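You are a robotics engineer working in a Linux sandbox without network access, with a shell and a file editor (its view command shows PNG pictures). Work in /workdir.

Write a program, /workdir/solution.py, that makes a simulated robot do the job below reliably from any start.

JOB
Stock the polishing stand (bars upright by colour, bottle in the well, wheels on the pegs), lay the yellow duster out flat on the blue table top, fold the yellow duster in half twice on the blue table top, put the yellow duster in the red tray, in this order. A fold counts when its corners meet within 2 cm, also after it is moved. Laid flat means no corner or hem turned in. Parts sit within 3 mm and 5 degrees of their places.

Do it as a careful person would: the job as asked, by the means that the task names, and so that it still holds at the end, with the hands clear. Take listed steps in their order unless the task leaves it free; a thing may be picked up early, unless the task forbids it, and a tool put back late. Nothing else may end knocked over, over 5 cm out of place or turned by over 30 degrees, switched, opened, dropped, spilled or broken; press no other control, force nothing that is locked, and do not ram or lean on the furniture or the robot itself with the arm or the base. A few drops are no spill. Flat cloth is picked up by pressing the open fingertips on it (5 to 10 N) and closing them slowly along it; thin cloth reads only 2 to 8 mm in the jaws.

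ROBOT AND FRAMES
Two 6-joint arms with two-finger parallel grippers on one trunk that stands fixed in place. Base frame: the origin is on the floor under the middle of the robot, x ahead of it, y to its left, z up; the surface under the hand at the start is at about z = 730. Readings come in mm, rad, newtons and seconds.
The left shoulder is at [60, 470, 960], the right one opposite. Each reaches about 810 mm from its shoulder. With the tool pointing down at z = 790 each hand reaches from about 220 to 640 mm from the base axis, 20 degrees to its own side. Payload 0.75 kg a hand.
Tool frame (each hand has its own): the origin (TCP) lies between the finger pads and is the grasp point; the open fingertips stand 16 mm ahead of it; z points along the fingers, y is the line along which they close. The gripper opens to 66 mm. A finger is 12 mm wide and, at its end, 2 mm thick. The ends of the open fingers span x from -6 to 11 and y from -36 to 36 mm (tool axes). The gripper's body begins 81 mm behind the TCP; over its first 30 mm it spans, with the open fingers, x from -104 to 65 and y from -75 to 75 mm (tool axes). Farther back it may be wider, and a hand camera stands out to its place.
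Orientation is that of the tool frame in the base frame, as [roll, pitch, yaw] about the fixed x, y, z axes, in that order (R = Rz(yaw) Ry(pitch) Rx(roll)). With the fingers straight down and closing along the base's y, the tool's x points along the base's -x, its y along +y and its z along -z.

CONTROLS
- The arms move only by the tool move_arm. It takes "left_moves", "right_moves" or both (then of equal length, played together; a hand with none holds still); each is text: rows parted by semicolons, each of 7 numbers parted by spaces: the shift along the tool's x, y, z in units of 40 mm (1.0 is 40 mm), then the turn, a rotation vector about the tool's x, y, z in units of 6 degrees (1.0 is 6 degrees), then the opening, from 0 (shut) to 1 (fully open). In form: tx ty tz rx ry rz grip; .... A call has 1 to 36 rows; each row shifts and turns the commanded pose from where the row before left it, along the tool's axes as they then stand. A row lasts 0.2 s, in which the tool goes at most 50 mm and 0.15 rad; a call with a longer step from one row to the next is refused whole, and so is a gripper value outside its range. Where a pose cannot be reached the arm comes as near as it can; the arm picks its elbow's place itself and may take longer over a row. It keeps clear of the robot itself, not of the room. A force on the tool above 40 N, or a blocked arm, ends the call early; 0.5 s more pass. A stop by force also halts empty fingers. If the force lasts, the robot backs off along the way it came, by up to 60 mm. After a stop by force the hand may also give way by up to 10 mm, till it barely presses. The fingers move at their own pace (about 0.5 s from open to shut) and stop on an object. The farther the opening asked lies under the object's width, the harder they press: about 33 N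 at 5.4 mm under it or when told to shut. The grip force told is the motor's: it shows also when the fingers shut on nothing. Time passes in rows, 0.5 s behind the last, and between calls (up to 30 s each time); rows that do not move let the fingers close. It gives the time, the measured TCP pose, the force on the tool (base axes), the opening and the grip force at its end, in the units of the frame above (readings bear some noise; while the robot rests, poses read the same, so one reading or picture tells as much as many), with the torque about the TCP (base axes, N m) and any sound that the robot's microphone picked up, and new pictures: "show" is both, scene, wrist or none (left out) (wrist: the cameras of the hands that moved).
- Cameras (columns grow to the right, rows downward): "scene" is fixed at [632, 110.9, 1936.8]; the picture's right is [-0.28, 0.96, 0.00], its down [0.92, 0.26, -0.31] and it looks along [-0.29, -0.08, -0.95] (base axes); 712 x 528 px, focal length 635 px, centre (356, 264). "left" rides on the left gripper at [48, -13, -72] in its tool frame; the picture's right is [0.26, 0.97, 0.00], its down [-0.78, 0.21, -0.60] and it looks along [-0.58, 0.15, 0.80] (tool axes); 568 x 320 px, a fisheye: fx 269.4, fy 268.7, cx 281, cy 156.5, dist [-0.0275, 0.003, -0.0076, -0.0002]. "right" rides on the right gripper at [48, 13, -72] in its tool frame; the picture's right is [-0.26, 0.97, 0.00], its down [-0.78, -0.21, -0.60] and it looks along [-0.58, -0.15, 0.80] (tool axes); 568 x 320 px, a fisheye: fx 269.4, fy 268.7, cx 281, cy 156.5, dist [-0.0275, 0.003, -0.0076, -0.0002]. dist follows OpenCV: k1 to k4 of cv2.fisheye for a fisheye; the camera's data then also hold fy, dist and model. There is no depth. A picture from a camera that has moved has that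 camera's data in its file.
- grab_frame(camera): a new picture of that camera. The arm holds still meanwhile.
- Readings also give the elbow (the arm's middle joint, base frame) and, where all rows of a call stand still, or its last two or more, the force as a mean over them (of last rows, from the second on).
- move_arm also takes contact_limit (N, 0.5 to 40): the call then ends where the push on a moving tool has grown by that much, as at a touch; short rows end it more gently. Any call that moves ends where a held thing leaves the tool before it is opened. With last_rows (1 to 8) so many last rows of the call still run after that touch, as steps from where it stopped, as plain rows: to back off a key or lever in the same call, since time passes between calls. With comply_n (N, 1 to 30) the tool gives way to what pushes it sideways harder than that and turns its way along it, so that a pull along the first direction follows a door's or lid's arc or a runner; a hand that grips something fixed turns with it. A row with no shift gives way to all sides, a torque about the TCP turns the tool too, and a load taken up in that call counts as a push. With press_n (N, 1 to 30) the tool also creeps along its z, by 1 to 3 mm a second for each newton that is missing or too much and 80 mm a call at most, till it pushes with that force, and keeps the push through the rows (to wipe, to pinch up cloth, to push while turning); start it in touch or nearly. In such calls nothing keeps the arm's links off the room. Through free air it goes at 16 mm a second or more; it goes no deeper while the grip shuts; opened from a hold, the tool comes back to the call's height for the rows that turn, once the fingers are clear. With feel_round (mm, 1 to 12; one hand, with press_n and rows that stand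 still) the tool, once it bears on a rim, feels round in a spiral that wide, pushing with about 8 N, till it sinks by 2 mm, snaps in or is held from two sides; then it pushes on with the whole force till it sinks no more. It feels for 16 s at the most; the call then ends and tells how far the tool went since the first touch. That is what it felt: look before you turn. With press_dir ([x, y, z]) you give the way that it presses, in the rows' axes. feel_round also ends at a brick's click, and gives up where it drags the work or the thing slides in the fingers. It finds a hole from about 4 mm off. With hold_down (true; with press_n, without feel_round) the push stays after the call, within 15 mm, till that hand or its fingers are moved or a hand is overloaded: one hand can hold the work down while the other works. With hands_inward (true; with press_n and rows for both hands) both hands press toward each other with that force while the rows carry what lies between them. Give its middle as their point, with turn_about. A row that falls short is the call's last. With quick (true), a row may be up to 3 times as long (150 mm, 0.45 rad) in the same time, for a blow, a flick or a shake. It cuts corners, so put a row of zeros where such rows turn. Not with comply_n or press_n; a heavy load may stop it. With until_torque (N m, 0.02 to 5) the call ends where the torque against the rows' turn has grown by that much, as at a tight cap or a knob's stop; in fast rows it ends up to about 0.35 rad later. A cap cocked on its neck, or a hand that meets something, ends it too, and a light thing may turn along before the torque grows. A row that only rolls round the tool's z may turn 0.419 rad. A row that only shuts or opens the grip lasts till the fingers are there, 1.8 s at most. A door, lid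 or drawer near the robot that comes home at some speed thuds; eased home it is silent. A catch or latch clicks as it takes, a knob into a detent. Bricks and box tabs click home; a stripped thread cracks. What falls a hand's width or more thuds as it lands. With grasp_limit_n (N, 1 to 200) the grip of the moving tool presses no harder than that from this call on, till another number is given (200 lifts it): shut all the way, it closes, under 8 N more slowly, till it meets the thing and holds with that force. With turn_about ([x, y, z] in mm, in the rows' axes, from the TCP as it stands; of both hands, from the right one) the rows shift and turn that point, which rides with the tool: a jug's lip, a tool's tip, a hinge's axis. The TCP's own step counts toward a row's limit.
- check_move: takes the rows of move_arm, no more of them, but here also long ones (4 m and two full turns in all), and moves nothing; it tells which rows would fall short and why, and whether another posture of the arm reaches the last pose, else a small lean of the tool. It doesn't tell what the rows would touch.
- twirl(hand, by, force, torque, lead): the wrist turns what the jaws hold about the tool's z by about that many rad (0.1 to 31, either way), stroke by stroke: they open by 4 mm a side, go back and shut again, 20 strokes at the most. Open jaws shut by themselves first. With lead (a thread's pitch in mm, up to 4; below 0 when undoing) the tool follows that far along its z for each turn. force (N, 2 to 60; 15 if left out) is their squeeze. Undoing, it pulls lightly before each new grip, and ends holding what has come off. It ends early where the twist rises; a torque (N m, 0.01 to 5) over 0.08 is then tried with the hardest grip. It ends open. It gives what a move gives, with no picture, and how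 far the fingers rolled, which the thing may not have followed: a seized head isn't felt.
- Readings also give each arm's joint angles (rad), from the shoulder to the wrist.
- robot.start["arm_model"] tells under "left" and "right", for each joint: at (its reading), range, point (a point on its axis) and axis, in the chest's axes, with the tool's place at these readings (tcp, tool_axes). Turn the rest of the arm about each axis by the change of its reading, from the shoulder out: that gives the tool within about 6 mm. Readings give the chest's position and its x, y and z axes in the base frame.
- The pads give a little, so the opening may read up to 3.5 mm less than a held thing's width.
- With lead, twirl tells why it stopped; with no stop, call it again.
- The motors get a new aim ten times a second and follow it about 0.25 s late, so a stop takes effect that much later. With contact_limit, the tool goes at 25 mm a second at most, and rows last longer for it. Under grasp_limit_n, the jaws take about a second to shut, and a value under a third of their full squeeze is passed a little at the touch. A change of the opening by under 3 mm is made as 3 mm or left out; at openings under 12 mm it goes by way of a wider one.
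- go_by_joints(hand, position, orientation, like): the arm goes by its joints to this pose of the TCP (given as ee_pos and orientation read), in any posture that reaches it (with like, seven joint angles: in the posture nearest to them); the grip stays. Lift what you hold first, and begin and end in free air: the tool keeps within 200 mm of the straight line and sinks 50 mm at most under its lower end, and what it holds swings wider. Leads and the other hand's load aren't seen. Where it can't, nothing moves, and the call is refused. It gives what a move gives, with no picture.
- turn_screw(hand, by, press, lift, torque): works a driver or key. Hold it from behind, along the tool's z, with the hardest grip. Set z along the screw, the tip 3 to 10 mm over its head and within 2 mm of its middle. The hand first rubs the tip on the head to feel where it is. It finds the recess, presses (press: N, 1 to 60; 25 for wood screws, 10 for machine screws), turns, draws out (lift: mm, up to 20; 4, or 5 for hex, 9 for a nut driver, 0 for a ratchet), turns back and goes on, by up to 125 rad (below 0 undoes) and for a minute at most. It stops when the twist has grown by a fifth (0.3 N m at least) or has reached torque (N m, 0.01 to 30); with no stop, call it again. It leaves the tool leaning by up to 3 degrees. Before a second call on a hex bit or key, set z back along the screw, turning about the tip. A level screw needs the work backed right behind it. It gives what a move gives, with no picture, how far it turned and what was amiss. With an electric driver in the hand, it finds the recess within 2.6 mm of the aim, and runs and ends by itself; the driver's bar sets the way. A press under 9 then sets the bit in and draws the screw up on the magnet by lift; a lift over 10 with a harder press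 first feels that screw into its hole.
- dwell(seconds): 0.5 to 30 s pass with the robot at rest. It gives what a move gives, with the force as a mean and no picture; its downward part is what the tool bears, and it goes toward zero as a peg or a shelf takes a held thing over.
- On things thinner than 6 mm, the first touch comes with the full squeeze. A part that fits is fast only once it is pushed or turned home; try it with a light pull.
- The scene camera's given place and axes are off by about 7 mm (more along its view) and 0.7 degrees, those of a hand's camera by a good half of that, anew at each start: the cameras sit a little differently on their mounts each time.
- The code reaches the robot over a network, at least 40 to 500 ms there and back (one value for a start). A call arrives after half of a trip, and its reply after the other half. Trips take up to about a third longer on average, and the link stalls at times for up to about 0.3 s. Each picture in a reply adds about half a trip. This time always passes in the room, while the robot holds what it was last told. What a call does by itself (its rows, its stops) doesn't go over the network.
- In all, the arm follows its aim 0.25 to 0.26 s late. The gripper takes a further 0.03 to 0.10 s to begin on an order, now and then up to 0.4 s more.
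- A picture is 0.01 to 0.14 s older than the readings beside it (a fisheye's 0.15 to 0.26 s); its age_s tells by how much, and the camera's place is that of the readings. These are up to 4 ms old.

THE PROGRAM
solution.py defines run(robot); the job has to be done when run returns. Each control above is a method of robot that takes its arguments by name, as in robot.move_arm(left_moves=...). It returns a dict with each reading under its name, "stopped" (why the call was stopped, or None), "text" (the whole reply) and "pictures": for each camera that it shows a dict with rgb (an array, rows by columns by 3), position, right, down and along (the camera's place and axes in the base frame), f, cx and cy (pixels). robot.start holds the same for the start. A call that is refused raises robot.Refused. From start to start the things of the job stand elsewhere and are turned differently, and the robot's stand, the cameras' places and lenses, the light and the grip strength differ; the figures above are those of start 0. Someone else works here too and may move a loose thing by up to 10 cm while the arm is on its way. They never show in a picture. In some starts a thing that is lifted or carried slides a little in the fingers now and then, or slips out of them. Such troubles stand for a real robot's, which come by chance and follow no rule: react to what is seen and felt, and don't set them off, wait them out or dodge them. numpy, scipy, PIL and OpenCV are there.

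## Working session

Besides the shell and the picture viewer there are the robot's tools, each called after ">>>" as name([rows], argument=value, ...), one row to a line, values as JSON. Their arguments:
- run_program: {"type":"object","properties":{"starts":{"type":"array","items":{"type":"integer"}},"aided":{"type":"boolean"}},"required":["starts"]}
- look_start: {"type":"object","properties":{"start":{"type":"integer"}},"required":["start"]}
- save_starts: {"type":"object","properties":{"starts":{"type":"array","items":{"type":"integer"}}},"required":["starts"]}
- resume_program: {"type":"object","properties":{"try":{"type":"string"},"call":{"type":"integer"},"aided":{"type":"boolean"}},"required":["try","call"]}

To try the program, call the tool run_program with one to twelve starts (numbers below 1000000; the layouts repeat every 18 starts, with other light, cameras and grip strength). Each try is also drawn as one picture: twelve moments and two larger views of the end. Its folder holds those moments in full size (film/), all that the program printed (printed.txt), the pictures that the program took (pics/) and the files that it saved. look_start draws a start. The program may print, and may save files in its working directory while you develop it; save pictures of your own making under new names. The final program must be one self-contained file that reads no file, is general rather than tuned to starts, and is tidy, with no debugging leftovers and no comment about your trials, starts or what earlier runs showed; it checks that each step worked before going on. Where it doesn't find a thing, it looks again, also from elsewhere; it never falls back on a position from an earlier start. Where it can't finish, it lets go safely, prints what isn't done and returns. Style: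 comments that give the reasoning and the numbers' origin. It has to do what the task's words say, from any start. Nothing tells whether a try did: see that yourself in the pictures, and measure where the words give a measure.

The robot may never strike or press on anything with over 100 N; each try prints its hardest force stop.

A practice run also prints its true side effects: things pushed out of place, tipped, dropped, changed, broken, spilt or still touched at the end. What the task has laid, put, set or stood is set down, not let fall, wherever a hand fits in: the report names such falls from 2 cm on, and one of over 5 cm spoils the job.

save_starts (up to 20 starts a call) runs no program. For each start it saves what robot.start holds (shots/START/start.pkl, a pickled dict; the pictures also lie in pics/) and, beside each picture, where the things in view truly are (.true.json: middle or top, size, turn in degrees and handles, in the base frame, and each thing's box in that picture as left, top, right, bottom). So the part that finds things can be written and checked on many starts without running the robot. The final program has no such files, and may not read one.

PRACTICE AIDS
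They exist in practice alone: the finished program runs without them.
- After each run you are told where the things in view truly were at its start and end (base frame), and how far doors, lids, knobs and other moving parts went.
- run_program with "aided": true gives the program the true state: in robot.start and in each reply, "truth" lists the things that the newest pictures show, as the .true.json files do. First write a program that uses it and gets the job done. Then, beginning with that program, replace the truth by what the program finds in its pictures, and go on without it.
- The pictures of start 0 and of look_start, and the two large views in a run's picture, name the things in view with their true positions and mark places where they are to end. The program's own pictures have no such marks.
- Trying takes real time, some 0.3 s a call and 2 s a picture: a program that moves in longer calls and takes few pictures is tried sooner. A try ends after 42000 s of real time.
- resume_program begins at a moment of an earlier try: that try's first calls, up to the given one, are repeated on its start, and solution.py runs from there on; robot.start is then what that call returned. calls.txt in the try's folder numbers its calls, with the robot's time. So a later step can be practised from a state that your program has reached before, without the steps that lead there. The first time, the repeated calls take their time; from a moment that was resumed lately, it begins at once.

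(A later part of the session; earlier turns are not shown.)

```bash
cd /workdir && cat src/55_cloth.py src/60_hands.py
```

```text
# ---------------------------------------------------------------- seeing the duster

SIDE = 292.0                            # of the square duster, measured in pictures of it lying flat
STEP = 2.0
BLUNT = 10.0                            # a corner that stays so far inside the square is turned in
SHORTEST_HEM = 85.0                     # on less there is no room for both hands


def cross(a, b):
    return a[..., 0] * b[..., 1] - a[..., 1] * b[..., 0]


def meeting(first, second):
    """Where two lines, a point and a direction each, cross."""
    (a, u), (b, v) = first, second
    return a + u * cross(b - a, v) / (cross(u, v) + 1e-9)


class Corner:
    """A point of the outline with the directions of the two borders that leave it."""

    def __init__(self, point, legs, bow, view):
        self.point, self.legs = point, legs
        self.inward = unit(legs[0] + legs[1])
        self.angle = np.arccos(np.clip(legs[0] @ legs[1], -1, 1))
        # How unlike the duster's own corner it is, whose hems run straight and at a right angle: 1 to 2 for those.
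        self.doubt = abs(self.angle - np.pi / 2) / (10 * DEG) + bow / 2
        # Folds make corners too, but mostly blunt ones, and their bulges are unevenly lit.
        grid = np.array([(a, b, 1) for a in range(5, 50, 3) for b in range(5, 50, 3) if a + b < 62], float)
        shade = np.log(view.colours(view.project(grid @ [[*legs[0], 0], [*legs[1], 0], at(point, 2)]), 0.5)[:, :2].mean(1) + 4)
        uneven = np.std(shade - grid @ np.linalg.lstsq(grid, shade, rcond=None)[0])
        self.chance = 1 / (1 + np.exp(max(0.0, self.angle - np.pi / 2) / (10 * DEG)) * (uneven / 0.06) ** 1.6)

    @property
    def clean(self):
        return self.doubt < 3.3

    def inside(self, depth):
        return self.point + depth * self.inward


class Hem:
    """A straight stretch of the outline from a corner on; a whole one ends at the next corner."""

    def __init__(self, start, end, side, whole, chance=1.0, doubt=0.0):
        self.start, self.end, self.whole, self.chance, self.doubt = start, end, whole, chance, doubt
        self.way, self.length = unit(end - start), norm(end - start)
        self.inward = side * left_of(self.way)


class Cloth:
    """The duster's outline on the table, counterclockwise, with a point every STEP mm."""

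    def __init__(self, view, blob, height):
        self.view = view
        contours = cv2.findContours(blob.astype(np.uint8), cv2.RETR_EXTERNAL, cv2.CHAIN_APPROX_NONE)[0]
        pixels = gaussian_filter1d(max(contours, key=len)[:, 0].astype(float), 1.0, axis=0, mode="wrap")
        pixels = self.on_edge(pixels)
        points = view.lift(pixels, height)[:, :2]
        if cross(points, np.roll(points, -1, 0)).sum() < 0:
            points = points[::-1]
        along = np.r_[0, np.cumsum(norm(points - np.roll(points, -1, 0)))]
        self.outline = np.array([np.interp(np.arange(0, along[-1], STEP), along[:-1], axis) for axis in points.T]).T
        self.area = cross(points, np.roll(points, -1, 0)).sum() / 2
        self.middle = view.lift(mask_pixels(blob).mean(0), height)[:2]
        pixels = view.project(np.c_[self.outline, np.full(len(self.outline), TABLE_Z + height)])
        columns, rows = np.rint(pixels).astype(int).T
        self.free = view.shows(pixels) & grown(view.clear, -3)[rows.clip(0, blob.shape[0] - 1),
                                                               columns.clip(0, blob.shape[1] - 1)]

    def on_edge(self, pixels):
        """Move border pixels to where the colour is half way from yellow to its surroundings."""
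        along = unit(np.roll(pixels, -2, 0) - np.roll(pixels, 2, 0))
        normals, offsets = np.c_[-along[:, 1], along[:, 0]], np.arange(-3, 3.1, 0.5)
        yellow = self.view.colours(pixels[:, None] + offsets[:, None] * normals[:, None]) @ (1.0, 0.3, -1.0)
        change = np.diff(yellow, axis=1) ** 2
        shift = change @ (offsets[1:] - 0.25) / (change.sum(1) + 1e-6)
        return pixels + gaussian_filter1d(shift, 1.0, mode="wrap")[:, None] * normals

    def corners(self):
        """The outline's convex bends, sharpest first."""
        points, span = self.outline, int(30 / STEP)
        back, ahead = unit(np.roll(points, span, 0) - points), unit(np.roll(points, -span, 0) - points)
        angles = np.arctan2(cross(ahead, back), np.sum(ahead * back, 1)) % (2 * np.pi)
        found = []
        for k in np.argsort(angles):
            around = np.arange(k - span, k + span + 1) % len(points)
            if angles[k] > 140 * DEG or angles[around].min() < angles[k] or not self.free[around[5:-5]].all():
                continue
            lines, bow = [], 0.0
            for side in (1, -1):
                leg = (k + side * np.arange(int(8 / STEP), int(60 / STEP))) % len(points)
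                leg = points[leg[self.free[leg]]] if self.free[leg].sum() > 8 else points[leg]
                axes = np.linalg.svd(leg - leg.mean(0))[2]
                lines.append((leg.mean(0), axes[0] * np.sign(axes[0] @ (leg.mean(0) - points[k]))))
                bow = max(bow, np.abs((leg - leg.mean(0)) @ axes[1]).max())
            meet = meeting(*lines)
            blunt = norm(meet - points[k])
            found.append(Corner(meet if blunt < 8 else points[k], (lines[0][1], lines[1][1]), max(bow, blunt / 3), self.view))
        return found

    def hems(self):
        """The straight stretches of the outline that begin at a corner."""
        corners, found = [corner for corner in self.corners() if corner.doubt < 4.5], []
        for corner, side in itertools.product(corners, (1, -1)):
            first = np.argmin(norm(self.outline - corner.point))
            indices = (first + side * np.arange(int((SIDE + 24) / STEP))) % len(self.outline)
            run = self.outline[indices] - corner.point
            for k in range(len(run) - 1, int(SHORTEST_HEM / STEP), -1):
                way, length = unit(run[k]), norm(run[k])
                if (np.abs(cross(run[:k], way)).max() < 4 + length / 30 and way @ corner.legs[side < 0] > np.cos(20 * DEG)
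                        and length > SHORTEST_HEM and self.free[indices[:k]].mean() > 0.8):
                    partners = [other for other in corners if norm(other.point - corner.point - run[k]) < 28
                                and norm(other.point - corner.point) > SIDE - 30]
                    if not partners or partners[0].chance < corner.chance:
                        found.append(Hem(corner.point, corner.point + run[k], side, False, corner.chance, corner.doubt))
                    if partners and side > 0:
                        # A fold across the duster has two square corners as well, so a whole hem is less sure.
                        other = partners[0]
                        chance = np.sort([corner.chance, other.chance]) @ (0.3, 0.7) - 0.15
                        found.append(Hem(corner.point, other.point, side, True, chance, max(corner.doubt, other.doubt)))
                    break
        return found

    def rectangle(self):
        """Corners of the rectangle along whose sides most of the outline runs, counterclockwise."""
        points = self.outline[self.free]
        (x, y), size, angle = cv2.minAreaRect(points.astype(np.float32))

        def misses(v):
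            local = np.abs((points - v[:2]) @ rot_z(v[2])[:2, :2])
            return (local - v[3:]).max(1)

        v = least_squares(misses, [x, y, angle * DEG, size[0] / 2, size[1] / 2], loss="cauchy",
                          f_scale=2.0, x_scale=[1, 1, 0.01, 1, 1]).x
        return v[:2] + (v[3:] * [(1, 1), (-1, 1), (-1, -1), (1, -1)]) @ rot_z(v[2])[:2, :2].T

    def frame(self):
        """That rectangle's middle, the direction of its sides that point away from the robot, and its depth and width."""
        corners = self.rectangle()
        sides = np.roll(corners, -1, 0) - corners
        k = np.argmax(unit(sides)[:, 0])
        return corners.mean(0), unit(sides[k]), norm(sides[[k, k - 1]])

    def end(self, way, width, guess, depth):
        """The middle of the duster's last `depth` mm along `way`, and the direction that this end faces.
        The duster is `width` wide there, with its middle about in line with the point `guess`."""
        points = self.outline[self.free]
        front = (points @ way).max(initial=-1e3)
        points = points[points @ way > front - depth]
        if len(points) * STEP < 0.6 * width:
            raise Lost

        def misses(v):
            local = (points - v[:2]) @ rot_z(angle_of(way) + v[2])[:2, :2]
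            return np.r_[softened(np.maximum(local[:, 0], np.abs(local[:, 1]) - width / 2), 2.0), cross(way, v[:2] - guess) / 20]

        starts = [guess + (front - 3 - guess @ way) * way + aside * left_of(way) for aside in (0, -20, 20)]
        v = min((least_squares(misses, [*start, 0.0], x_scale=[1, 1, 0.01]) for start in starts), key=lambda fit: fit.cost).x
        return v[:2], rot_z(angle_of(way) + v[2])[:2, 0]

    def chord(self, point, way, half_width=12.0):
        """The middle and the length of the cloth's extent along `way` through a point."""
        offsets = self.outline - point
        along = offsets[np.abs(cross(offsets, way)) < half_width] @ way
        if not along.min(initial=0) < 0 < along.max(initial=0):
            raise Lost
        back, front = np.median(along[along < 0]), np.median(along[along > 0])
        return point + (back + front) / 2 * way, front - back

    def nearest(self, point):
        return self.outline[np.argmin(norm(self.outline - point))]

    def square(self):
        """Whether the whole square shows, its corners perhaps turned in."""
        return np.abs(sides_of(self.rectangle()) - SIDE).max() < 22

    def quad(self):
        """Where the hems would meet if they ran straight on at each corner of that rectangle."""
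        corners, meets = self.rectangle(), []
        for k, corner in enumerate(corners):
            lines = []
            for other in corners[[k - 1, k - 3]]:
                way, offsets = unit(other - corner), self.outline - corner
                along, aside = offsets @ way, cross(way, offsets)
                near = (np.abs(aside) < 25) & (along > 30) & (along < 150)
                fit = least_squares(lambda v: v[0] + v[1] * along[near] / 100 - aside[near], [0, 0], loss="cauchy").x if near.any() else (0, 0)
                lines.append((corner + fit[0] * left_of(way), way + fit[1] / 100 * left_of(way)))
            meets.append(meeting(*lines))
        return np.array(meets)

    def shortfalls(self):
        """How far the outline stays from each of those points."""
        return np.array([norm(self.outline - corner).min() for corner in self.quad()])

    def sides(self):
        """The hems of that square, less what is turned in at their ends."""
        corners, trims = self.quad(), [1.4 * short * (short > BLUNT) for short in self.shortfalls().clip(0, 35)]
        ways = unit(corners - np.roll(corners, 1, 0))
        return [Hem(corners[k - 1] + trims[k - 1] * ways[k], corners[k] - trims[k] * ways[k], 1, True,
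                    1 - 0.6 * (trims[k - 1] > 0) - 0.6 * (trims[k] > 0)) for k in range(4)]

    def flat(self, blunt):
        return (self.area > 0.96 * SIDE ** 2 and np.abs(sides_of(self.rectangle()) - SIDE).max() < 14
                and self.shortfalls().max() < blunt)

    def folded(self, length):
        """Whether the outline is a neat rectangle, half the duster's side by `length`. A fold's bend takes up to 5 mm,
        and layers that miss each other by 2 cm add 1 cm or more."""
        size = np.sort(self.frame()[2])
        excess = size - (SIDE / 2, length)
        return -11 < excess.min() and excess.max() < 10 and self.area > 0.93 * size.prod() and self.shortfalls().max() < 18


def sides_of(corners):
    return norm(corners - np.roll(corners, -1, 0))


def cloth_in(view, height=2.0):
    """The duster as a picture shows it, taken to lie so high over the table; None if it doesn't show."""
    # The arms are known only roughly by their poses. Better, all that is neither duster nor table hides something.
    known, view.clear = view.clear, np.ones_like(view.clear)
    yellow, (u, v) = view.painted("yellow"), (view.chroma - view.reference).transpose(2, 0, 1)
    view.clear = known | grown(grown(yellow | (v - u > -0.2) & (view.light > 22), 2), -2)
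    found = blobs(grown(grown(yellow, 2), -2), 300)
    return Cloth(view, found[0], height) if found else None
# ---------------------------------------------------------------- pinching and carrying cloth

PINCH = np.array([TIP_X, 0.0, TIP])     # where the fingertips meet, in the tool frame
SPAN = 36.0                             # the opening with which a pinch begins; from less the cloth slips out
PRESS = 6.0                             # N; with the joints' friction the fingertips then press about 9
TILTS = np.arange(-24, 79, 3) * DEG
# Corner points of what the hand has within the box of its body: bracket, rails, camera, wrist and fingers.
HAND_SHAPE = np.vstack([box_points(-104, 0, -42, 42, -111, -81), box_points(-28, 28, -75, 75, -111, -81),
                        box_points(30, 72, -34, 34, -110, -61), box_points(-45, 45, -45, 45, -260, -140),
                        box_points(-2, 9, -20, 20, TIP, TIP)])


class Lost(Exception):
    """A hand did not get the duster, or no longer has it."""


def tips_at(point, heading, lean=0.0, pitch=0.0, roll=0.0):
    """A hand with its fingertips at a point, and the ridge in its jaws along `heading`. The fingers swing from
    straight down by `lean` along the ridge, which leaves the jaws level, and then by `pitch` to its left."""
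    R = rot(pitch * rot_z(heading)[:, 0]) @ hand_turn(heading, lean) @ rot_z(-roll)
    return Pose(point - R @ PINCH, R)


def reaching(arm, point, heading, least=-np.inf, roll=0.0):
    """Such poses for each of the TILTS in the arm's plane, with no less lean than `least`."""
    off = bearing(arm, point) - heading
    leans = np.maximum(least, np.arcsin(np.sin(TILTS) * np.cos(off)))
    pitches = np.arctan(np.tan(TILTS) * np.sin(off))
    return [tips_at(point, heading, lean, pitch, roll) for lean, pitch in zip(leans, pitches)]


def least_lean(apart):
    """Hands that face each other have to lean apart by so much, or their brackets meet."""
    return min(36 * DEG, (255 - apart) * 0.22 * DEG)


def tips(arm):
    return arm.pose(PINCH)


def holding(arm):
    return 0.8 < arm.width < 16         # empty jaws read 0, a pinch of the duster 2 and more


def closing(span, step):
    """Openings, one for each row, that shut the jaws slowly. They take no small steps under 12 mm."""
    return np.r_[np.linspace(span, 13, int(span / step) - 1)[1:], 0, 0]


def angle_of(way):
    return np.arctan2(way[1], way[0])


def left_of(way):
    return np.array([-way[1], way[0]])


def bearing(arm, point):
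    """The heading from the shoulder to a point: leaning this way lengthens the reach most."""
    return angle_of(point[:2] - arm.shoulder[:2])


def heading_of(pose):
    """The heading that a hand has when it is set upright by the shortest turn."""
    axis = np.cross(pose.R[:, 2], -UP)
    return angle_of(-rot(unit(axis) * np.arctan2(norm(axis), -pose.R[2, 2])) @ pose.R[:, 0])


def hands_gaps(lefts, rights):
    """The gap between the hands for each pair of these poses: the widest slab that fits between them."""
    yaw = angle_of(lefts[0](PINCH) - rights[0](PINCH))
    normals = np.array([(rot_z(yaw + turn * DEG) @ rot_y(tilt * DEG))[:, 0]
                        for turn in (-30, 0, 30) for tilt in range(-45, 46, 15)]).T
    left, right = (np.array([pose(HAND_SHAPE) for pose in poses]) @ normals for poses in (lefts, rights))
    return (left.min(1)[:, None] - right.max(1)).max(2)


def forearm_gap(arm, pose, other):
    """How near the other hand, at its pose, is to the axis of this arm's forearm."""
    return norm(np.linspace(*arm.joints_at(arm.solve(pose)), 12)[:, None] - other(HAND_BODY)).min()


def paced(stations, speed):
    """One row of numbers for each row of a move through these stations."""
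    lengths = np.r_[0, np.cumsum(norm(np.diff(stations, axis=0)) + 1e-3)]
    marks = lengths[-1] * np.r_[0, eased(lengths[-1] / speed)]
    return np.array([np.interp(marks, lengths, column) for column in np.transpose(stations)]).T


def flinging(end, way, start, run, length):
    """The points, one for each row, at which the fingertips fling out what hangs `length` below them, and lay it down.

    Let straight down, its lower end would as likely turn under as not. So the hands go along `way` for half of its
    swing, from `start` to `run` beyond the `end`, and drop as it whips out ahead of them. Then they draw it back, slowly
    lest it slide on. The numbers are those that opened the worst curled ends in a model of a hanging chain.
    """
    low = 0.54 * length
    swing = [(start, length + 40), (0.47 * start + 0.53 * run, length + 22), (run, length + 40), (run - 32, min(length, low + 122))]
    drag = paced([(run - 46, low), (0.56 * (run - 46), 0.8 * low), (0.24 * (run - 46), 0.45 * low), (8, 24), (0, 9)], 28)
    return [at(end + step * way, height) for step, height in [*swing, *drag]]


class Pincher(Stocker):
    rolls = None                        # by how much each hand, as it pinched, was turned from facing the other

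    def carried(self, arm, options, quick_rows):
        """A path through one of each row's poses: it tilts the hand as little and as smoothly as the reach and
        the things around allow. The first row of `options` is where the hand stands."""
        offs = np.array([rotvec(arm.pose.R @ pose.R.T) for pose in options[0]])
        first = np.argmin(norm(offs))
        columns, body = self.obstacles(), hand_points(8)
        change, calm_rows = np.abs(TILTS - TILTS[:, None]), len(options) - 1 - quick_rows
        totals, rows, choices, joints = 9 * change[first], [], [], []
        for k, poses in enumerate(options[1:], 1):
            askew = rot(offs[first] * max(0.0, 1 - k / max(12, 0.6 * calm_rows)))     # what the hand is turned otherwise goes out on the way
            rows.append([Pose(pose(PINCH) - askew @ pose.R @ PINCH, askew @ pose.R) for pose in poses])
            joints.append(np.array([arm.solve(pose) for pose in rows[-1]]))
            rooms = np.minimum(joints[-1] - arm.low, arm.high - joints[-1]).min(1)
            gaps = np.array([min(columns.clearance(pose(body)), pose(HAND_BODY)[:, 2].min() - TABLE_Z) for pose in rows[-1]])
            steps = change + 99 * (change > (7 if k <= calm_rows else 19) * DEG)
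            if k > calm_rows:           # a joint turns 0.4 rad in a row; for more, the row lasts longer
                steps = steps + 20 * (np.abs(joints[-1][:, None] - joints[-2]).max(2) - 0.36).clip(0)
            choices.append((totals + steps).argmin(1))
            totals = (totals + steps).min(1) + 0.3 * np.abs(TILTS) + 100 * (0.05 - rooms).clip(0) + 0.3 * (15 - gaps).clip(0)
        path, k = [], totals.argmin()
        for poses, choice in zip(rows[::-1], choices[::-1]):
            path.insert(0, poses[k])
            k = choice[k]
        gap, room = min(columns.clearance(pose(body)) for pose in path), min(arm.room(pose) for pose in path)  # dbg
        if gap < 8 or room < 0: note("CARRY TIGHT", arm.name, gap, room)  # dbg
        return path

    def carry(self, arm, points, heading=None, speed=22.0, fling=()):
        """Take the fingertips through the points, and then through those of a `fling`, one in each row.
        By the last of the former the hand is turned to `heading`, or else in line with the arm."""
        points = paced([tips(arm), *points], speed)
        near, far = bearing(arm, points[0]), bearing(arm, points[-1])
        headings = np.linspace(near + wrap(heading_of(arm.pose) - near),
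                               far + (0.0 if heading is None else wrap(heading - far)), len(points))
        rows = [*zip(points, headings), *((point, headings[-1]) for point in fling)]
        self.bear({arm: self.carried(arm, [reaching(arm, *row) for row in rows], len(fling))}, len(fling))

    def carry_both(self, middles, apart, speed=22.0, toe=0.0, fling=(), yaw=0.0):
        """The same for the middle between both hands' fingertips. By the second point the hands are so far apart
        and side by side, facing `yaw`. With `toe` they turn the ends of what they hold away from the robot."""
        left, right = tips(self.left), tips(self.right)
        undone = np.maximum(0.0, 1 - np.arange(len(middles) + 1) / 2)
        yaws, spans = yaw + undone * wrap(angle_of(left - right) - np.pi / 2 - yaw), apart + undone * (norm(left - right) - apart)
        stations = [*paced(np.c_[[(left + right) / 2, *middles], 200 * yaws, spans], speed),     # a turn counts 200 mm a rad
                    *((*point, 0.0, apart) for point in fling)]
        paths = {arm: self.carried(arm, [
            reaching(arm, (x, y, z) + side * span / 2 * rot_z(turn / 200)[:, 1], turn / 200 - side * np.pi / 2,
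                     least_lean(span), self.rolls[arm.name] - side * toe) for x, y, z, turn, span in stations], len(fling))
            for arm, side in zip(self.arms, (1, -1))}
        gap = min(hands_gaps([a], [b]).min() for a, b in zip(*paths.values()))  # dbg
        if gap < 10: note("HANDS TIGHT", gap)  # dbg
        self.bear(paths, len(fling))

    def bear(self, paths, quick_rows=0):
        """Play paths, their last rows in a quick call, and make sure that the hands still hold."""
        count = len(next(iter(paths.values()))) - quick_rows
        for part, options in [(slice(count), {})] + [(slice(count, None), {"quick": True})] * (quick_rows > 0):
            if self.play({arm: path[part] for arm, path in paths.items()}, **options):
                raise Lost
            self.check_hold(*paths)

    def check_hold(self, *arms):
        if not all(holding(arm) for arm in arms):
            raise Lost

    def pinch_options(self, arm, spot, along, turns, span):
        """(cost, pose) for the ways to pinch at a spot, with the ridge turned from the direction `along` by
        one of `turns`. Upright and unturned is best."""
        columns, points, ahead = self.obstacles(), hand_points(span), bearing(arm, spot)
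        options = []
        for turn, flip in itertools.product(np.multiply(turns, DEG), (0, np.pi)):
            heading = angle_of(along) + turn + flip
            off = abs(wrap(heading - ahead))
            for lean in np.arange(-36, 37, 6) * DEG if off < 150 * DEG else ():
                pose = tips_at(at(spot, 0), heading, lean)
                if min(arm.room(pose), arm.room(hovering(pose, 75))) > 0.02:
                    gap = min(columns.clearance(pose(points)), columns.clearance(hovering(pose, 75)(points)))
                    if gap > 4:
                        options.append((1.5 * abs(lean) + lean ** 2 + abs(turn) + 0.25 * off - min(gap, 20) / 20, pose))
        return options

    def pinch_pose(self, arm, spot, along, turns=(0,), span=SPAN):
        """The best of those poses, or None."""
        options = self.pinch_options(arm, spot, along, turns, span)
        return min(options, key=lambda option: option[0], default=(0, None))[1]

    def best_pair(self, lefts, rights):
        """Of both hands' options, the cheapest pair (cost, left pose, right pose) that leaves room between the
        hands, and with which the wrists can turn till the hands are side by side; or None."""
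        if not lefts or not rights:
            return None
        turn = wrap(np.pi / 2 - angle_of(lefts[0][1](PINCH) - rights[0][1](PINCH)))
        costs = [np.array([cost + 99 * (abs(wrap(heading_of(pose) - bearing(arm, pose.p)) + turn) > 145 * DEG)
                           for cost, pose in options]) for arm, options in zip(self.arms, (lefts, rights))]
        lefts, rights = ([pose for _, pose in options] for options in (lefts, rights))
        totals = costs[0][:, None] + costs[1] + 99 * (hands_gaps(lefts, rights) < 15) + abs(turn) / 2
        for i, k in zip(*np.unravel_index(totals.argsort(axis=None), totals.shape)):
            if totals[i, k] > 50 or abs(turn) > 112 * DEG:
                return None
            # Closer than 65 mm the robot takes the arms to meet.
            if min(forearm_gap(self.left, lefts[i], rights[k]), forearm_gap(self.right, rights[k], lefts[i])) > 70:
                return totals[i, k], lefts[i], rights[k]
        return None

    def pinch_both(self, left, right, span=SPAN, together=False):
        """Pinch at both poses, the nearer one first, since the other arm reaches over it. Returns their distance.

        Closing `together`, both hands press before either draws the duster out of shape.
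        """
        facing = angle_of(left(PINCH) - right(PINCH))
        self.rolls = {"left": heading_of(left) - facing - np.pi, "right": heading_of(right) - facing}
        for arm, pose in sorted(zip(self.arms, (left, right)), key=lambda pair: pair[1].p[0]):
            if together:
                self.touch(arm, pose, span, PRESS)
            else:
                self.pinch(arm, pose, span)
        if together:
            widths = closing(span, 5)
            self.hold_still({arm: widths for arm in self.arms}, len(widths), grasp_limit_n=200)
            note("pinched both", self.left.width, self.right.width)
            self.check_hold(*self.arms)
        return norm(tips(self.left) - tips(self.right))

    def touch(self, arm, pose, span, force):
        """Come down on the table at a pose, the fingers `span` apart."""
        if pose is None:
            raise Lost
        self.fly(arm, hovering(pose, 75), opening=span)
        self.go(arm, hovering(pose, 18), speed=15)
        self.play({arm: [pose.raised(9)]})
        self.press(arm, force, 8)
        note("pressed", arm.name, tips(arm), arm.pose.p - pose.p, arm.force, "heading", heading_of(pose) / DEG, "lean", np.arccos(min(1, -pose.R[2, 2])) / DEG)

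    def stroke(self, arm, path, widths, force):
        """Go through a path on the table while the fingertips keep pressing."""
        self.play({arm: path}, {arm: widths}, pressing=True, press_n=force, press_dir=list(arm.aim_R.T @ -UP), grasp_limit_n=200)

    def pinch(self, arm, pose, span=SPAN):
        """Press the open fingertips on the table at a pose and close them."""
        self.touch(arm, pose, span, PRESS)
        widths = closing(span, 6)
        self.stroke(arm, [arm.pose] * len(widths), widths, PRESS)
        note("pinched", arm.name, arm.pose.p - pose.p, arm.force, arm.width)
        self.check_hold(arm)

    def let_go(self, *arms):
        self.hold_still({arm: 24.0 for arm in arms}, 2)
        self.play({arm: line(arm.pose, hovering(arm.pose, FLIGHT), 15) for arm in arms})
```

```bash
cd /workdir && cat src/70_duster.py; cat dev/folds.py
```

```text
# ---------------------------------------------------------------- spreading the duster
#
# The duster keeps a crease wherever it is bent back sharply. So a corner that may be turned in is never
# pinched, and the piece in the jaws, which can't turn over, always goes in front when the duster is laid.

X, Y = np.eye(2)
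# A hem is pinched with one finger on the bare table, so that no strip is left over that could turn under.
HEM_DEPTH, HEM_END = SPAN / 2 - 3.5, 15.0
HANG = SIDE - 14                        # of the duster below two such pinches
TRAIL = SIDE * 2 ** 0.5 - 28            # and below one such pinch
LAYER = 2.5                             # the duster's thickness
LONG_GRIP = 185.0                       # hands farther apart than this lean little, and hold most of a hem
OPEN_SHARE = 0.72                       # a duster that covers more of its area can't be lying double
TOE = 15 * DEG                          # bows the hanging duster so that its lower corners point away from the robot


class Spreader(Pincher):
    true_hem = X                        # the direction from the hem that the last lay left free, into the duster
    moves_left = 90                     # it takes about ten to spread it, but luck varies widely

    @property
    def lane(self):
        """From where to where along y the table is free between stand and tray."""
        return self.stand(box_points(*STAND_BOX))[:, 1].max(), self.tray(TRAY)[:, 1].min()

    @property
    def bed(self):
        """The middle of the duster's place: in that lane, as near as platform and table allow."""
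        near = max(PLATFORM_X + 84, self.table.p[0] - TABLE_HALF[0] + 20)
        # The right arm runs out of reach when the table stands far to the left, so keep to the stand's side.
        return np.array([near + SIDE / 2, min(self.lane[0] + SIDE / 2 + 34, np.mean(self.lane))])

    @property
    def farthest(self):
        """How far ahead the fingertips may go, for the rails on the wall."""
        return self.table.p[0] + TABLE_HALF[0] - 46

    def duster(self, height=2.0):
        """The duster's outline in a new picture from above."""
        for _ in range(3):
            view = self.look()
            cloth = cloth_in(view, height)
            if cloth:
                self.find_tray(view)
                return cloth
        raise Lost

    def within_reach(self, middle, apart, toe=0.0):
        """Whether both hands, side by side, can hold the duster so far apart about this point."""
        columns, body = self.obstacles(), hand_points(8)
        return all(any(arm.room(pose) > 0.08 and columns.clearance(pose(body)) > 10 and pose(HAND_BODY)[:, 2].min() > TABLE_Z + 15
                       for pose in reaching(arm, middle + side * apart / 2 * np.r_[Y, 0], -side * np.pi / 2,
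                                            least_lean(apart), self.rolls[arm.name] - side * toe))
                   for arm, side in zip(self.arms, (1, -1)))

    def hem_grip(self, cloth, hem, exact, deeper=0.0, away=False):
        """Both hands' poses as far apart on a hem as they can get, or None. With the hands side by side the
        hem faces the robot, or else `away` from it. An `exact` grip has both corners with the ridges along the hem."""
        stations = [HEM_END, hem.length - HEM_END]
        if not exact:
            stations += [station for trim in (20, 45, 70) for station in (HEM_END + trim, hem.length - HEM_END - trim)
                         if hem.length - trim > LONG_GRIP + 2 * HEM_END]
        options, grips = {}, []
        for arm, station in itertools.product(self.arms, stations):
            at_corner = station < 30 or hem.whole and station > hem.length - 30
            spot = cloth.nearest(hem.start + station * hem.way) + (HEM_DEPTH + deeper) * hem.inward
            turns = (-10, 0, 10) if exact else (-10, 0, 10, 80, 90, 100) if at_corner else (-20, -10, 0, 10, 20, 70, 90, 110)
            options[arm, station] = self.pinch_options(arm, spot, hem.way, turns, SPAN)
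        for left, right in itertools.permutations(stations, 2):
            if (abs(left - right) > min(LONG_GRIP, hem.length - 2 * HEM_END - 1)
                    and (cross(hem.inward, hem.way) * (left - right) < 0) == away):
                pair = self.best_pair(options[self.left, left], options[self.right, right])
                if pair:
                    grips.append((pair[0] - abs(left - right) / 20, *pair[1:]))
        return min(grips, key=lambda grip: grip[0])[1:] if grips else None

    def take_hem(self, hem, grip):
        """Pinch a hem. Returns how far apart to hold the hands, the y for their middle that keeps the duster
        in its lane, and how long it hangs."""
        note("HEM", hem.start, hem.end, hem.chance, hem.doubt)
        apart = self.pinch_both(*grip) - 5
        spare = max(0.0, SIDE - 2 * HEM_END - apart)        # of the held hem, beyond the second hand
        corner_right = norm(tips(self.right)[:2] - hem.start) < hem.length / 2
        self.true_hem = X if spare > 0.8 * SIDE or hem.whole else Y if corner_right else -Y
        return apart, self.bed[1] - spare * (0.45 if corner_right else 0.0), np.hypot(HANG, 0.7 * spare)

    def fling(self, points, apart, toe=0.0):
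        """Lift what both hands hold to the first of the points, take it through the others and let go."""
        here, start = (tips(self.left) + tips(self.right))[:2] / 2, points[0]
        via = at((2 * here + start[:2]) / 3, 0.5 * (start[2] - TABLE_Z))
        self.carry_both([via, start - 45 * UP, start], apart, toe=toe, fling=points[1:])
        self.let_go(*self.arms)

    def lay_back(self, hem, grip):
        """Take the duster by a hem that faces the robot, and lay it on its place from the far edge to the near one."""
        apart, y, length = self.take_hem(hem, grip)
        end, toe = np.array([self.bed[0] - SIDE / 2 + 30, y]), TOE * (apart > LONG_GRIP)
        run = min(265.0, self.farthest - 70 - end[0])
        while run > 200 and not self.within_reach(at(end + run * X, length + 40), apart, toe):
            run -= 5
        note("run", run, apart)
        self.fling(flinging(end, X, run - 230, run, length), apart, toe)

    def lay_forward(self, hem, grip, away):
        """Take the duster by a hem and lay it so that the opposite hem lies before the robot.

        If the held hem faces the robot, this turns the duster over, and that hem is laid back on top of it.
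        """
        apart, y, length = self.take_hem(hem, grip)
        end = np.array([self.bed[0] + SIDE / 2, y])
        start = max(0.0, end[0] - self.farthest + 30)
        while start < 80 and not self.within_reach(at(end - start * X, length + 40), apart):
            start += 5
        points = flinging(end, -X, start, 205, length)
        limit = end[0] - (0 if away else 95)
        while len(points) > 5 and not (points[-1][0] <= limit and self.within_reach(points[-1], apart)
                                       and self.within_reach(at(points[-1], 14), apart) | (not away)):
            points.pop()
        x, height = points[-1][0], points[-1][2] - TABLE_Z
        rest = [(x, 14)] if away else [(x, 0.7 * height), (x - 20, 0.4 * height), (x - 55, 26), (x - 80, 13)]
        note("run", start, apart, x, height)
        if height > 14:
            points += list(paced([points[-1], *(at((x, y), height) for x, height in rest)], 24))[1:]
        self.true_hem = X
        self.fling(points, apart)

    def facing(self, cloth, hem):
        """The turn, and the place for the duster's middle, that bring a hem before both hands; or None."""
        angle = -angle_of(hem.inward)
        outline, ends = ((points - cloth.middle) @ rot_z(angle)[:2, :2].T for points in (cloth.outline, np.array([hem.start, hem.end])))
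        near = self.bed[0] - SIDE / 2 + 8 if hem.length > LONG_GRIP else PLATFORM_X + 135     # close hands lean apart
        goal = np.array([min(near - ends[0, 0], self.farthest + 10 - outline[:, 0].max()), self.lane[0] + 28 - outline[:, 1].min()])
        reach = norm(goal + ends - self.right.shoulder[:2]).min()
        fits = goal[1] + outline[:, 1].max() < self.lane[1] + 10 and reach < 665 and abs(angle) < 75 * DEG    # more crumples it
        return (angle, goal) if fits and (abs(angle) > 10 * DEG or norm(goal - cloth.middle) > 12) else None

    def slide(self, cloth, angle, goal):
        """Press both open fingertips on the duster's middle, and turn and shift it on the table."""
        arm, parts = self.left, eased(max(abs(angle) / 0.1, norm(goal - cloth.middle) / 8))
        heading = bearing(arm, (goal + cloth.middle) / 2) - angle / 2
        for lean in np.arange(0, 37, 9) * DEG:
            path = [tips_at(at(cloth.middle + part * (goal - cloth.middle), 0), heading + part * angle, lean) for part in [0, *parts]]
            if min(arm.room(pose) for pose in [hovering(path[0], 75), *path]) > 0.02:
                break
        note("SLIDE", angle / DEG, cloth.middle, goal)
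        self.touch(arm, path[0], FULL_OPEN, 4)
        self.stroke(arm, [pose.raised(tips(arm)[2] - TABLE_Z) for pose in path[1:]], FULL_OPEN, 4)
        self.go(arm, hovering(arm.pose, FLIGHT), speed=15)
        self.true_hem = X

    def trail(self, cloth, deeper, repeats):
        """Hang the duster from one of its tips, which untangles it, and lay it out from there."""
        # It folds most easily along its threads, and those run with the hems.
        places = [(-corner.inward, [(corner.point + (HEM_END + deeper) * leg + (HEM_DEPTH + deeper) * unit(other - other @ leg * leg), leg)
                                    if corner.angle > 70 * DEG else (corner.inside(28 + deeper), leg)
                                    for leg, other in itertools.permutations(corner.legs)])
                  for corner in sorted(cloth.corners(), key=lambda corner: -corner.chance)]
        skip = max(0, repeats - 1) % 3          # taken by the same tip again, it falls the same way
        places = places[skip:] + places[:skip]
        for arm, (out, spots) in itertools.product(self.arms, places + [(X, [(cloth.middle, X), (cloth.middle, Y)])]):
            options = [option for spot, way in spots for option in self.pinch_options(arm, spot, way, (-10, 0, 10), SPAN + deeper)]
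            if options:
                break
        # The tip is to go in front, and the wrist has to be able to turn it there.
        turn = self.trail_course() - angle_of(out)
        pose = min(options, key=lambda option: option[0] + abs(wrap(heading_of(option[1]) + turn + 45 * DEG)), default=(0, None))[1]
        self.pinch(arm, pose, SPAN + deeper)
        if arm is self.left:
            self.lay_trail(-45 * DEG + np.clip(wrap(heading_of(pose) + turn + 45 * DEG), -0.8, 0.8))
        else:                           # only fetch it
            self.carry(arm, [tips(arm) + 380 * UP, at(self.bed - (60, 60), 380)])

    def trail_course(self):
        return max(42 * DEG, np.arccos(min(1.0, (self.farthest - 75 - PLATFORM_X - 130) / TRAIL)))

    def lay_trail(self, heading):
        """Lay what the left hand holds from the near right to the far left. What hangs lowest is always one of
        the duster's own corners, and that comes to lie before both hands."""
        arm, way = self.left, rot_z(self.trail_course())[:2, 0]
        end = np.array([PLATFORM_X + 130, self.bed[1] - 145]) + TRAIL * way
        start, *points = flinging(end, -way, TRAIL - 240, TRAIL - 10, TRAIL + 15)
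        self.carry(arm, [at(tips(arm), max(200, tips(arm)[2] - TABLE_Z)), start - 40 * UP, start], heading, fling=points)
        self.let_go(arm)
        self.true_hem = X

    def pinning(self, point, level, way, width, step):
        """The pose with one fingertip at a point and the other `width` away along `way`, lower by `step`.
        Without that step the hand has the axes `level`."""
        R = rot(np.arctan(step / max(width, 25)) * np.cross(UP, np.r_[way, 0])) @ level
        return Pose(point - R @ PINCH + R[:, 1] * np.sign(R[:2, 1] @ way) * width / 2, R)

    def unroll(self, spot, way, lead, thickness, turns=(0, -15, 15)):
        """Set the shut jaws down `lead` mm before a spot and slide them there. Then one fingertip pins the duster,
        and the other, a layer higher, strokes on along `way`."""
        options = [(*option, arm) for arm in self.arms
                   for option in self.pinch_options(arm, spot + 33 * way, left_of(way), turns, FULL_OPEN)]
        for _, level, arm in sorted(options, key=lambda option: option[0]):
            along = unit(level.R[:2, 1]) * np.sign(level.R[:2, 1] @ way)
            pin = spot + 25 * (way - along)
            first, last = (self.pinning(at(point, thickness), level.R, along, 0, -LAYER) for point in (pin - lead * along, pin))
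            if min(arm.room(first), arm.room(hovering(first, 75))) > 0.02:
                self.park(self.other(arm))
                self.fly(arm, hovering(first, 75), opening=0)
                self.go(arm, first.raised(4), last.raised(4), speed=10)
                self.press(arm, 4, 4 + thickness)
                pin, widths = tips(arm), np.linspace(13, FULL_OPEN, 11)
                self.stroke(arm, [self.pinning(pin, level.R, along, width, -LAYER) for width in widths], widths, 4)
                note("unroll", arm.name, pin - (0, 0, 730), tips(arm) - pin)
                self.go(arm, hovering(arm.pose, FLIGHT), speed=15)
                return
        note("unroll out of reach")

    def iron(self, cloth, corners):
        """Open corners that are turned onto the duster."""
        middle = cloth.quad().mean(0)
        for corner in corners:
            out, short = unit(corner - middle), norm(cloth.nearest(corner) - corner)
            note("IRON", corner, short)
            # The corner's tip lies twice as far in as its fold.
            self.unroll(corner - (2 * short + 15) * out, out, 0, LAYER, range(-45, 46, 15))

    def put_down(self, arm):
        """Lay what one hand holds on the duster's place, clear of stand and tray, and let go."""
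        end = self.bed - (SIDE / 2 - 30, 95)
        try:
            if holding(arm) and tips(arm)[2] > TABLE_Z + 60:
                if arm is self.left:
                    return self.lay_trail(None)
                self.carry(arm, [at(end + step * X, height) for step, height in ((190, 300), (120, 220), (20, 60), (0, 12))],
                           heading_of(arm.pose))
        except Lost:
            pass
        self.let_go(arm)

    def release(self):
        """Put down whatever the hands hold, and take them out of the picture. The left has more reach and goes last."""
        if holding(self.left) and self.right.width < 16:
            self.let_go(self.right)
            self.park(self.right)
        for arm in sorted(self.arms, key=holding):
            if arm.width < 16:
                self.put_down(arm)
            self.park(arm)

    def likely_hems(self, cloth, last, sheet):
        """The hems worth pinching after the lay `last`, the most promising first."""
        opened = cloth.area > OPEN_SHARE * SIDE ** 2
        # Where that lay should have left a true hem, it may look less like one.
        trust = {"O": 0.6, "F": 0.6, "W": 0.2}.get(last, 0.0)
        # If the duster has come out short, the hem that was held is the one that lies turned in.
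        suspect = opened and last in ("W", "L") and not (sheet and cloth.frame()[2][0] > SIDE - 8)

        def merit(hem):
            place = -1 if suspect and hem.inward[0] > 0.7 else hem.inward @ (self.true_hem * (not suspect, 1))
            return 2 * place + 4 * hem.chance + 3 * hem.whole + min(hem.length, SIDE - 10) / 12 - max(hem.doubt, 2.5)

        # On an open duster any long hem is a better bet than to begin anew.
        hems = [hem for hem in (cloth.sides() if sheet else cloth.hems()) if opened and hem.length > LONG_GRIP
                or hem.chance + trust * (hem.inward @ self.true_hem > 0.5) > 0.58]
        return sorted(hems, key=merit, reverse=True)

    def next_move(self, cloth, done):
        """A letter for the move that the duster needs next, and that move. `done` has the letters so far:
        Trail, Walk along a part of a hem, Lay by a whole hem, Forward, Over, Iron, Rotate, and ! where one failed."""
        failures, share = done[-6:].count("!"), cloth.area / SIDE ** 2
        lays = "".join(letter for letter in done.split("T")[-1] if letter in "WLFO")
        opened, turned, deeper = share > OPEN_SHARE, lays.endswith(("O", "F")), 3.0 * (failures % 3)
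        anew = "T", lambda: self.trail(cloth, 2 * deeper, done[len(done.rstrip("T!")):].count("T"))
        # A duster that lies double passes for a smaller one, and a lay by its corners only clamps the layers.
        doubled = lays.endswith("LL") and not opened
        if not (done or opened) or doubled or len(lays) + failures >= (14 if opened or turned else 7 if share > 0.6 else 4):
            return anew
        sheet = share > 0.85 and cloth.square()
        if (sheet or turned) and not done.endswith("I"):
            corners = [corner for corner, short in zip(cloth.quad(), cloth.shortfalls())
                       if BLUNT <= short < 45 and (sheet or corner[0] < cloth.middle[0])]
            if corners:
                return "I", lambda: self.iron(cloth, corners)
        # A corner that ironing hasn't opened is turned under. If a fling doesn't free it, it has to come on top.
        since = done.replace("O", "T").split("T")[-1]
        over = sheet and since.count("LI") + since.count("WI") > 1
        hems = self.likely_hems(cloth, lays[-1:], sheet)
        for hem in hems:
            for away, exact in itertools.product((False, True), (True, False) if hem.whole else (False,)):
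                if away and not (hem.whole or opened and hem.length > LONG_GRIP + 2 * HEM_END):
                    continue
                grip = self.hem_grip(cloth, hem, exact, deeper, away)
                if grip and (away or over):
                    return "F" if away else "O", lambda: self.lay_forward(hem, grip, away)
                if grip:
                    return "L" if hem.whole else "W", lambda: self.lay_back(hem, grip)
                if hem.whole and not exact and hem.inward[0] > 0.8 and not done.endswith("R") and self.facing(cloth, hem):
                    return "R", lambda: self.slide(cloth, *self.facing(cloth, hem))
        for hem in hems if "R" not in done[-2:] else ():
            if self.facing(cloth, hem):
                return "R", lambda: self.slide(cloth, *self.facing(cloth, hem))
        return anew

    def spread(self):
        """Lay the duster out flat. Returns its outline.

        Trailed, it shows a corner with a stretch of its hems. Held there and at a point of one hem, it hangs
        with that corner's other hem free, and so that shows whole when it is laid. By that it is laid out.
        """
        done = ""
        while self.moves_left > 0:
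            self.moves_left -= 1
            try:
                cloth = self.duster()
                cloth_truth(self, "SPREAD?")
                note("RECT", cloth.frame()[2], cloth.shortfalls(), cloth.area ** .5, [(round(float(k.doubt), 1), round(float(k.chance), 1)) for k in cloth.corners() if k.doubt < 4.5], [(round(h.length), h.whole) for h in cloth.hems()])
                self.done = done  # dbg
                checkpoint(self)
                # A corner that has been ironed open stands up a little, and so looks shorter.
                if cloth.flat(BLUNT + 4 * done.endswith("I")):
                    note("FLAT")
                    return cloth
                letter, move = self.next_move(cloth, done)
                done += letter
                note("DOING", done)
                move()
            except Lost:
                done += "!"
                note("LOST", done, [l.split(", in ")[1] for l in traceback.format_exc().split("\n") if ", in " in l][1:])
            self.release()
        raise Failed("the duster could not be laid out flat")
def rel(w, tag):
    w.release(); cloth = w.duster(); report(w, tag, cloth); return cloth
def G(**k): globals().update(k)
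def pk(w, c, sx=-1, sy=-1, arm=None, yaw=-20, lean=0, low=80):
    arm = arm or w.left
    m, ahead, size = c.frame(); pose = w.viewpoint(arm, at(m + sx * (size[0] / 2 - 25) * ahead + sy * (size[1] / 2 - 25) * left_of(ahead), 0), yaw * DEG, lean * DEG, low)
    if pose: w.fly(arm, pose, opening=66); w.look(arm); w.park()
def side(w, target, dist=260, height=110):
    """right hand's camera from the near right"""
    arm = w.right
    for lean in (50, 40, 30, 20):
        pose = w.viewpoint(arm, target, 50 * DEG, lean * DEG, height)
        if pose: break
    if pose: w.fly(arm, pose.backed(100), opening=66)
def walk(w, cloth, steps=((8, 46), (40, 36), (73, 36)), lift=0., spy=True):
    arm = w.left
    middle, ahead, size = cloth.frame()
    centre, length = cloth.chord(middle, left_of(ahead), 40)
    for k, (inset, span) in enumerate(steps):
        spot = centre + (size[0] / 2 - inset) * ahead
        pose = w.pinch_pose(arm, spot, ahead, span=span)
        if k: 
            w.hold_still({arm: span}, 2); w.go(arm, hovering(arm.pose, 30), hovering(pose, 30), speed=15)
            w.look(arm)
            w.go(arm, hovering(pose, 18), speed=15); w.play({arm: [pose.raised(9)]}); w.press(arm, PRESS, 8)
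        else: w.touch(arm, pose, span, PRESS)
        widths = closing(span, 6); z = tips(arm)[2] - 730
        w.stroke(arm, [arm.pose] * len(widths), widths, PRESS)
        note('walk', inset, 'z', z, tips(arm)[2] - 730, 'w', arm.width, 'lean', np.arccos(min(1, -pose.R[2, 2])) / DEG)
        if lift and k < len(steps) - 1:
            here = arm.pose; w.go(arm, here.raised(lift), here.raised(5), speed=15)
    return centre, ahead
def level_carry(w, arm, points, heading, lean, speed):
    points = paced([tips(arm), *points], speed); near = heading_of(arm.pose)
    hs = np.linspace(near, near + wrap(heading - near), len(points))
    opts = [[tips_at(p, h, lean, t * np.sign(np.sin(bearing(arm, p) - h))) for t in TILTS] for p, h in zip(points, hs)]
    w.bear({arm: w.carried(arm, opts, 0)})
def s2(w, cloth, steps=((8, 46), (40, 36), (73, 36)), lift=0., hang=126., sweep=60., spy=True):
    arm = w.left
    centre, ahead = walk(w, cloth, steps, lift)
    heading = heading_of(arm.pose); lean = np.arcsin(arm.pose.R[:2, 2] @ rot_z(heading)[:2, 0])
    way = w.tray.R[:2, 1]; here = tips(arm)[:2]
    end = np.array([w.tray.p[0], w.lane[1] - 60]); start = end - (hang + sweep) * way
    heading += wrap(angle_of(way) - np.pi / 2 - angle_of(ahead))
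    level_carry(w, arm, [at(here, 0.6 * hang), at(here, hang + 25), at(start, hang + 25)], heading, lean, 15)
    if spy:
        side(w, at(start, 70)); w.look(w.right); w.park(w.right); cloth_truth(w, 'hang')
    lay = [(hang + sweep - 12, hang + 2), (hang, 0.86 * hang), (0.72 * hang, 0.72 * hang), (0.45 * hang, 0.56 * hang),
           (0.2 * hang, 0.32 * hang), (3, 22), (0, 11)]
    level_carry(w, arm, [at(end - step * way, height) for step, height in lay], heading, lean, 14)
    w.let_go(arm)
    c = rel(w, 's2'); pk(w, c); return c
def side_look(w, cloth, arm=None, sy=-1):
    """low views of the corner stack"""
    arm = arm or w.right
    m, ahead, size = cloth.frame(); corner = m - size[0] / 2 * ahead + sy * size[1] / 2 * left_of(ahead)
    for yaw, lean, back, h in ((45, 25, -15, 35), (45, 10, -10, 45)):
        way = rot_z(-sy * yaw * DEG)[:2, 0]
        pose = tips_at(at(corner - back * way, h), angle_of(way), lean * DEG)
        gap = w.obstacles().clearance(pose(hand_points(66)))
        note('side', yaw, lean, arm.room(pose), gap)
        if arm.room(pose) > 0.02 and gap > 5:
            w.fly(arm, pose, opening=66); w.look(arm)
    w.go(arm, hovering(arm.pose, FLIGHT)); w.park()
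def t3(w, cloth, span=60., thick=4., aside=0., hang=112., sweep=35., sy=-1):
    arm, (middle, ahead, size) = w.left, cloth.frame()
    edge, out = cloth.end(sy * left_of(ahead), size[0], middle, 60)
    w.straddle(arm, cloth.nearest(edge - aside * ahead), -out, span, thick)
    heading = heading_of(arm.pose); lean = np.arcsin(arm.pose.R[:2, 2] @ rot_z(heading)[:2, 0])
    way = sy * w.tray.R[:2, 1]; here = tips(arm)[:2]
    end = w.tray.p[:2] + 48 * way - aside * w.tray.R[:2, 0]; start = end - (hang + sweep) * way
    heading += wrap(angle_of(way) - angle_of(out))
    level_carry(w, arm, [at(here - 20 * out, 55), at(here - 70 * out, hang + 20), at(here - 100 * out, hang + 55), at(start, hang + 55)], heading, lean, 15)
    cloth_truth(w, 'hang!')
    lay = [(hang + sweep - 5, hang + 10), (hang, 0.86 * hang), (0.72 * hang, 0.72 * hang), (0.45 * hang, 0.56 * hang),
           (0.2 * hang, 0.32 * hang), (3, 24), (0, 18)]
    level_carry(w, arm, [at(end - step * way, height + 4) for step, height in lay], heading, lean, 14)
    w.press(arm, PRESS, 12)
    cloth_truth(w, 'down!')
    pin, level, widths = tips(arm) - np.r_[arm.width / 2 * way, 0], arm.pose.R, np.linspace(13, 55, 9)
    w.stroke(arm, [w.pinning(pin, level, way, width, 0.0) for width in widths], widths, PRESS)
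    w.go(arm, hovering(arm.pose, FLIGHT), speed=15)
    c = rel(w, 't3'); pk(w, c); return c
def t4(w, cloth, span=60., thick=4., aside=0., hang=112., sweep=35., sy=-1, carry=True, tag='t4'):
    arm, (middle, ahead, size) = w.right, cloth.frame()
    edge, out = cloth.end(sy * left_of(ahead), size[0], middle, 60)
    w.straddle(arm, cloth.nearest(edge - aside * ahead), -out, span, thick)
    cloth_truth(w, 'held!')
    heading = heading_of(arm.pose); lean = np.arcsin(arm.pose.R[:2, 2] @ rot_z(heading)[:2, 0])
    way = out; here = tips(arm)[:2]
    if carry:
        end = here; start = end - (hang + sweep) * way
        level_carry(w, arm, [at(here - 20 * out, 55), at(here - 70 * out, hang + 20), at(here - 100 * out, hang + 55), at(start, hang + 55)], heading, lean, 15)
        cloth_truth(w, 'hang!')
        lay = [(hang + sweep - 5, hang + 10), (hang, 0.86 * hang), (0.72 * hang, 0.72 * hang), (0.45 * hang, 0.56 * hang),
               (0.2 * hang, 0.32 * hang), (3, 24), (0, 18)]
        level_carry(w, arm, [at(end - step * way, height) for step, height in lay], heading, lean, 14)
        w.press(arm, PRESS, 12)
        cloth_truth(w, 'down!')
    pin, level, widths = tips(arm) - np.r_[arm.width / 2 * way, 0], arm.pose.R, np.linspace(13, 55, 9)
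    w.stroke(arm, [w.pinning(pin, level, way, width, 0.0) for width in widths], widths, PRESS)
    w.go(arm, hovering(arm.pose, FLIGHT), speed=15)
    c = rel(w, tag); side_look(w, c); return c
```

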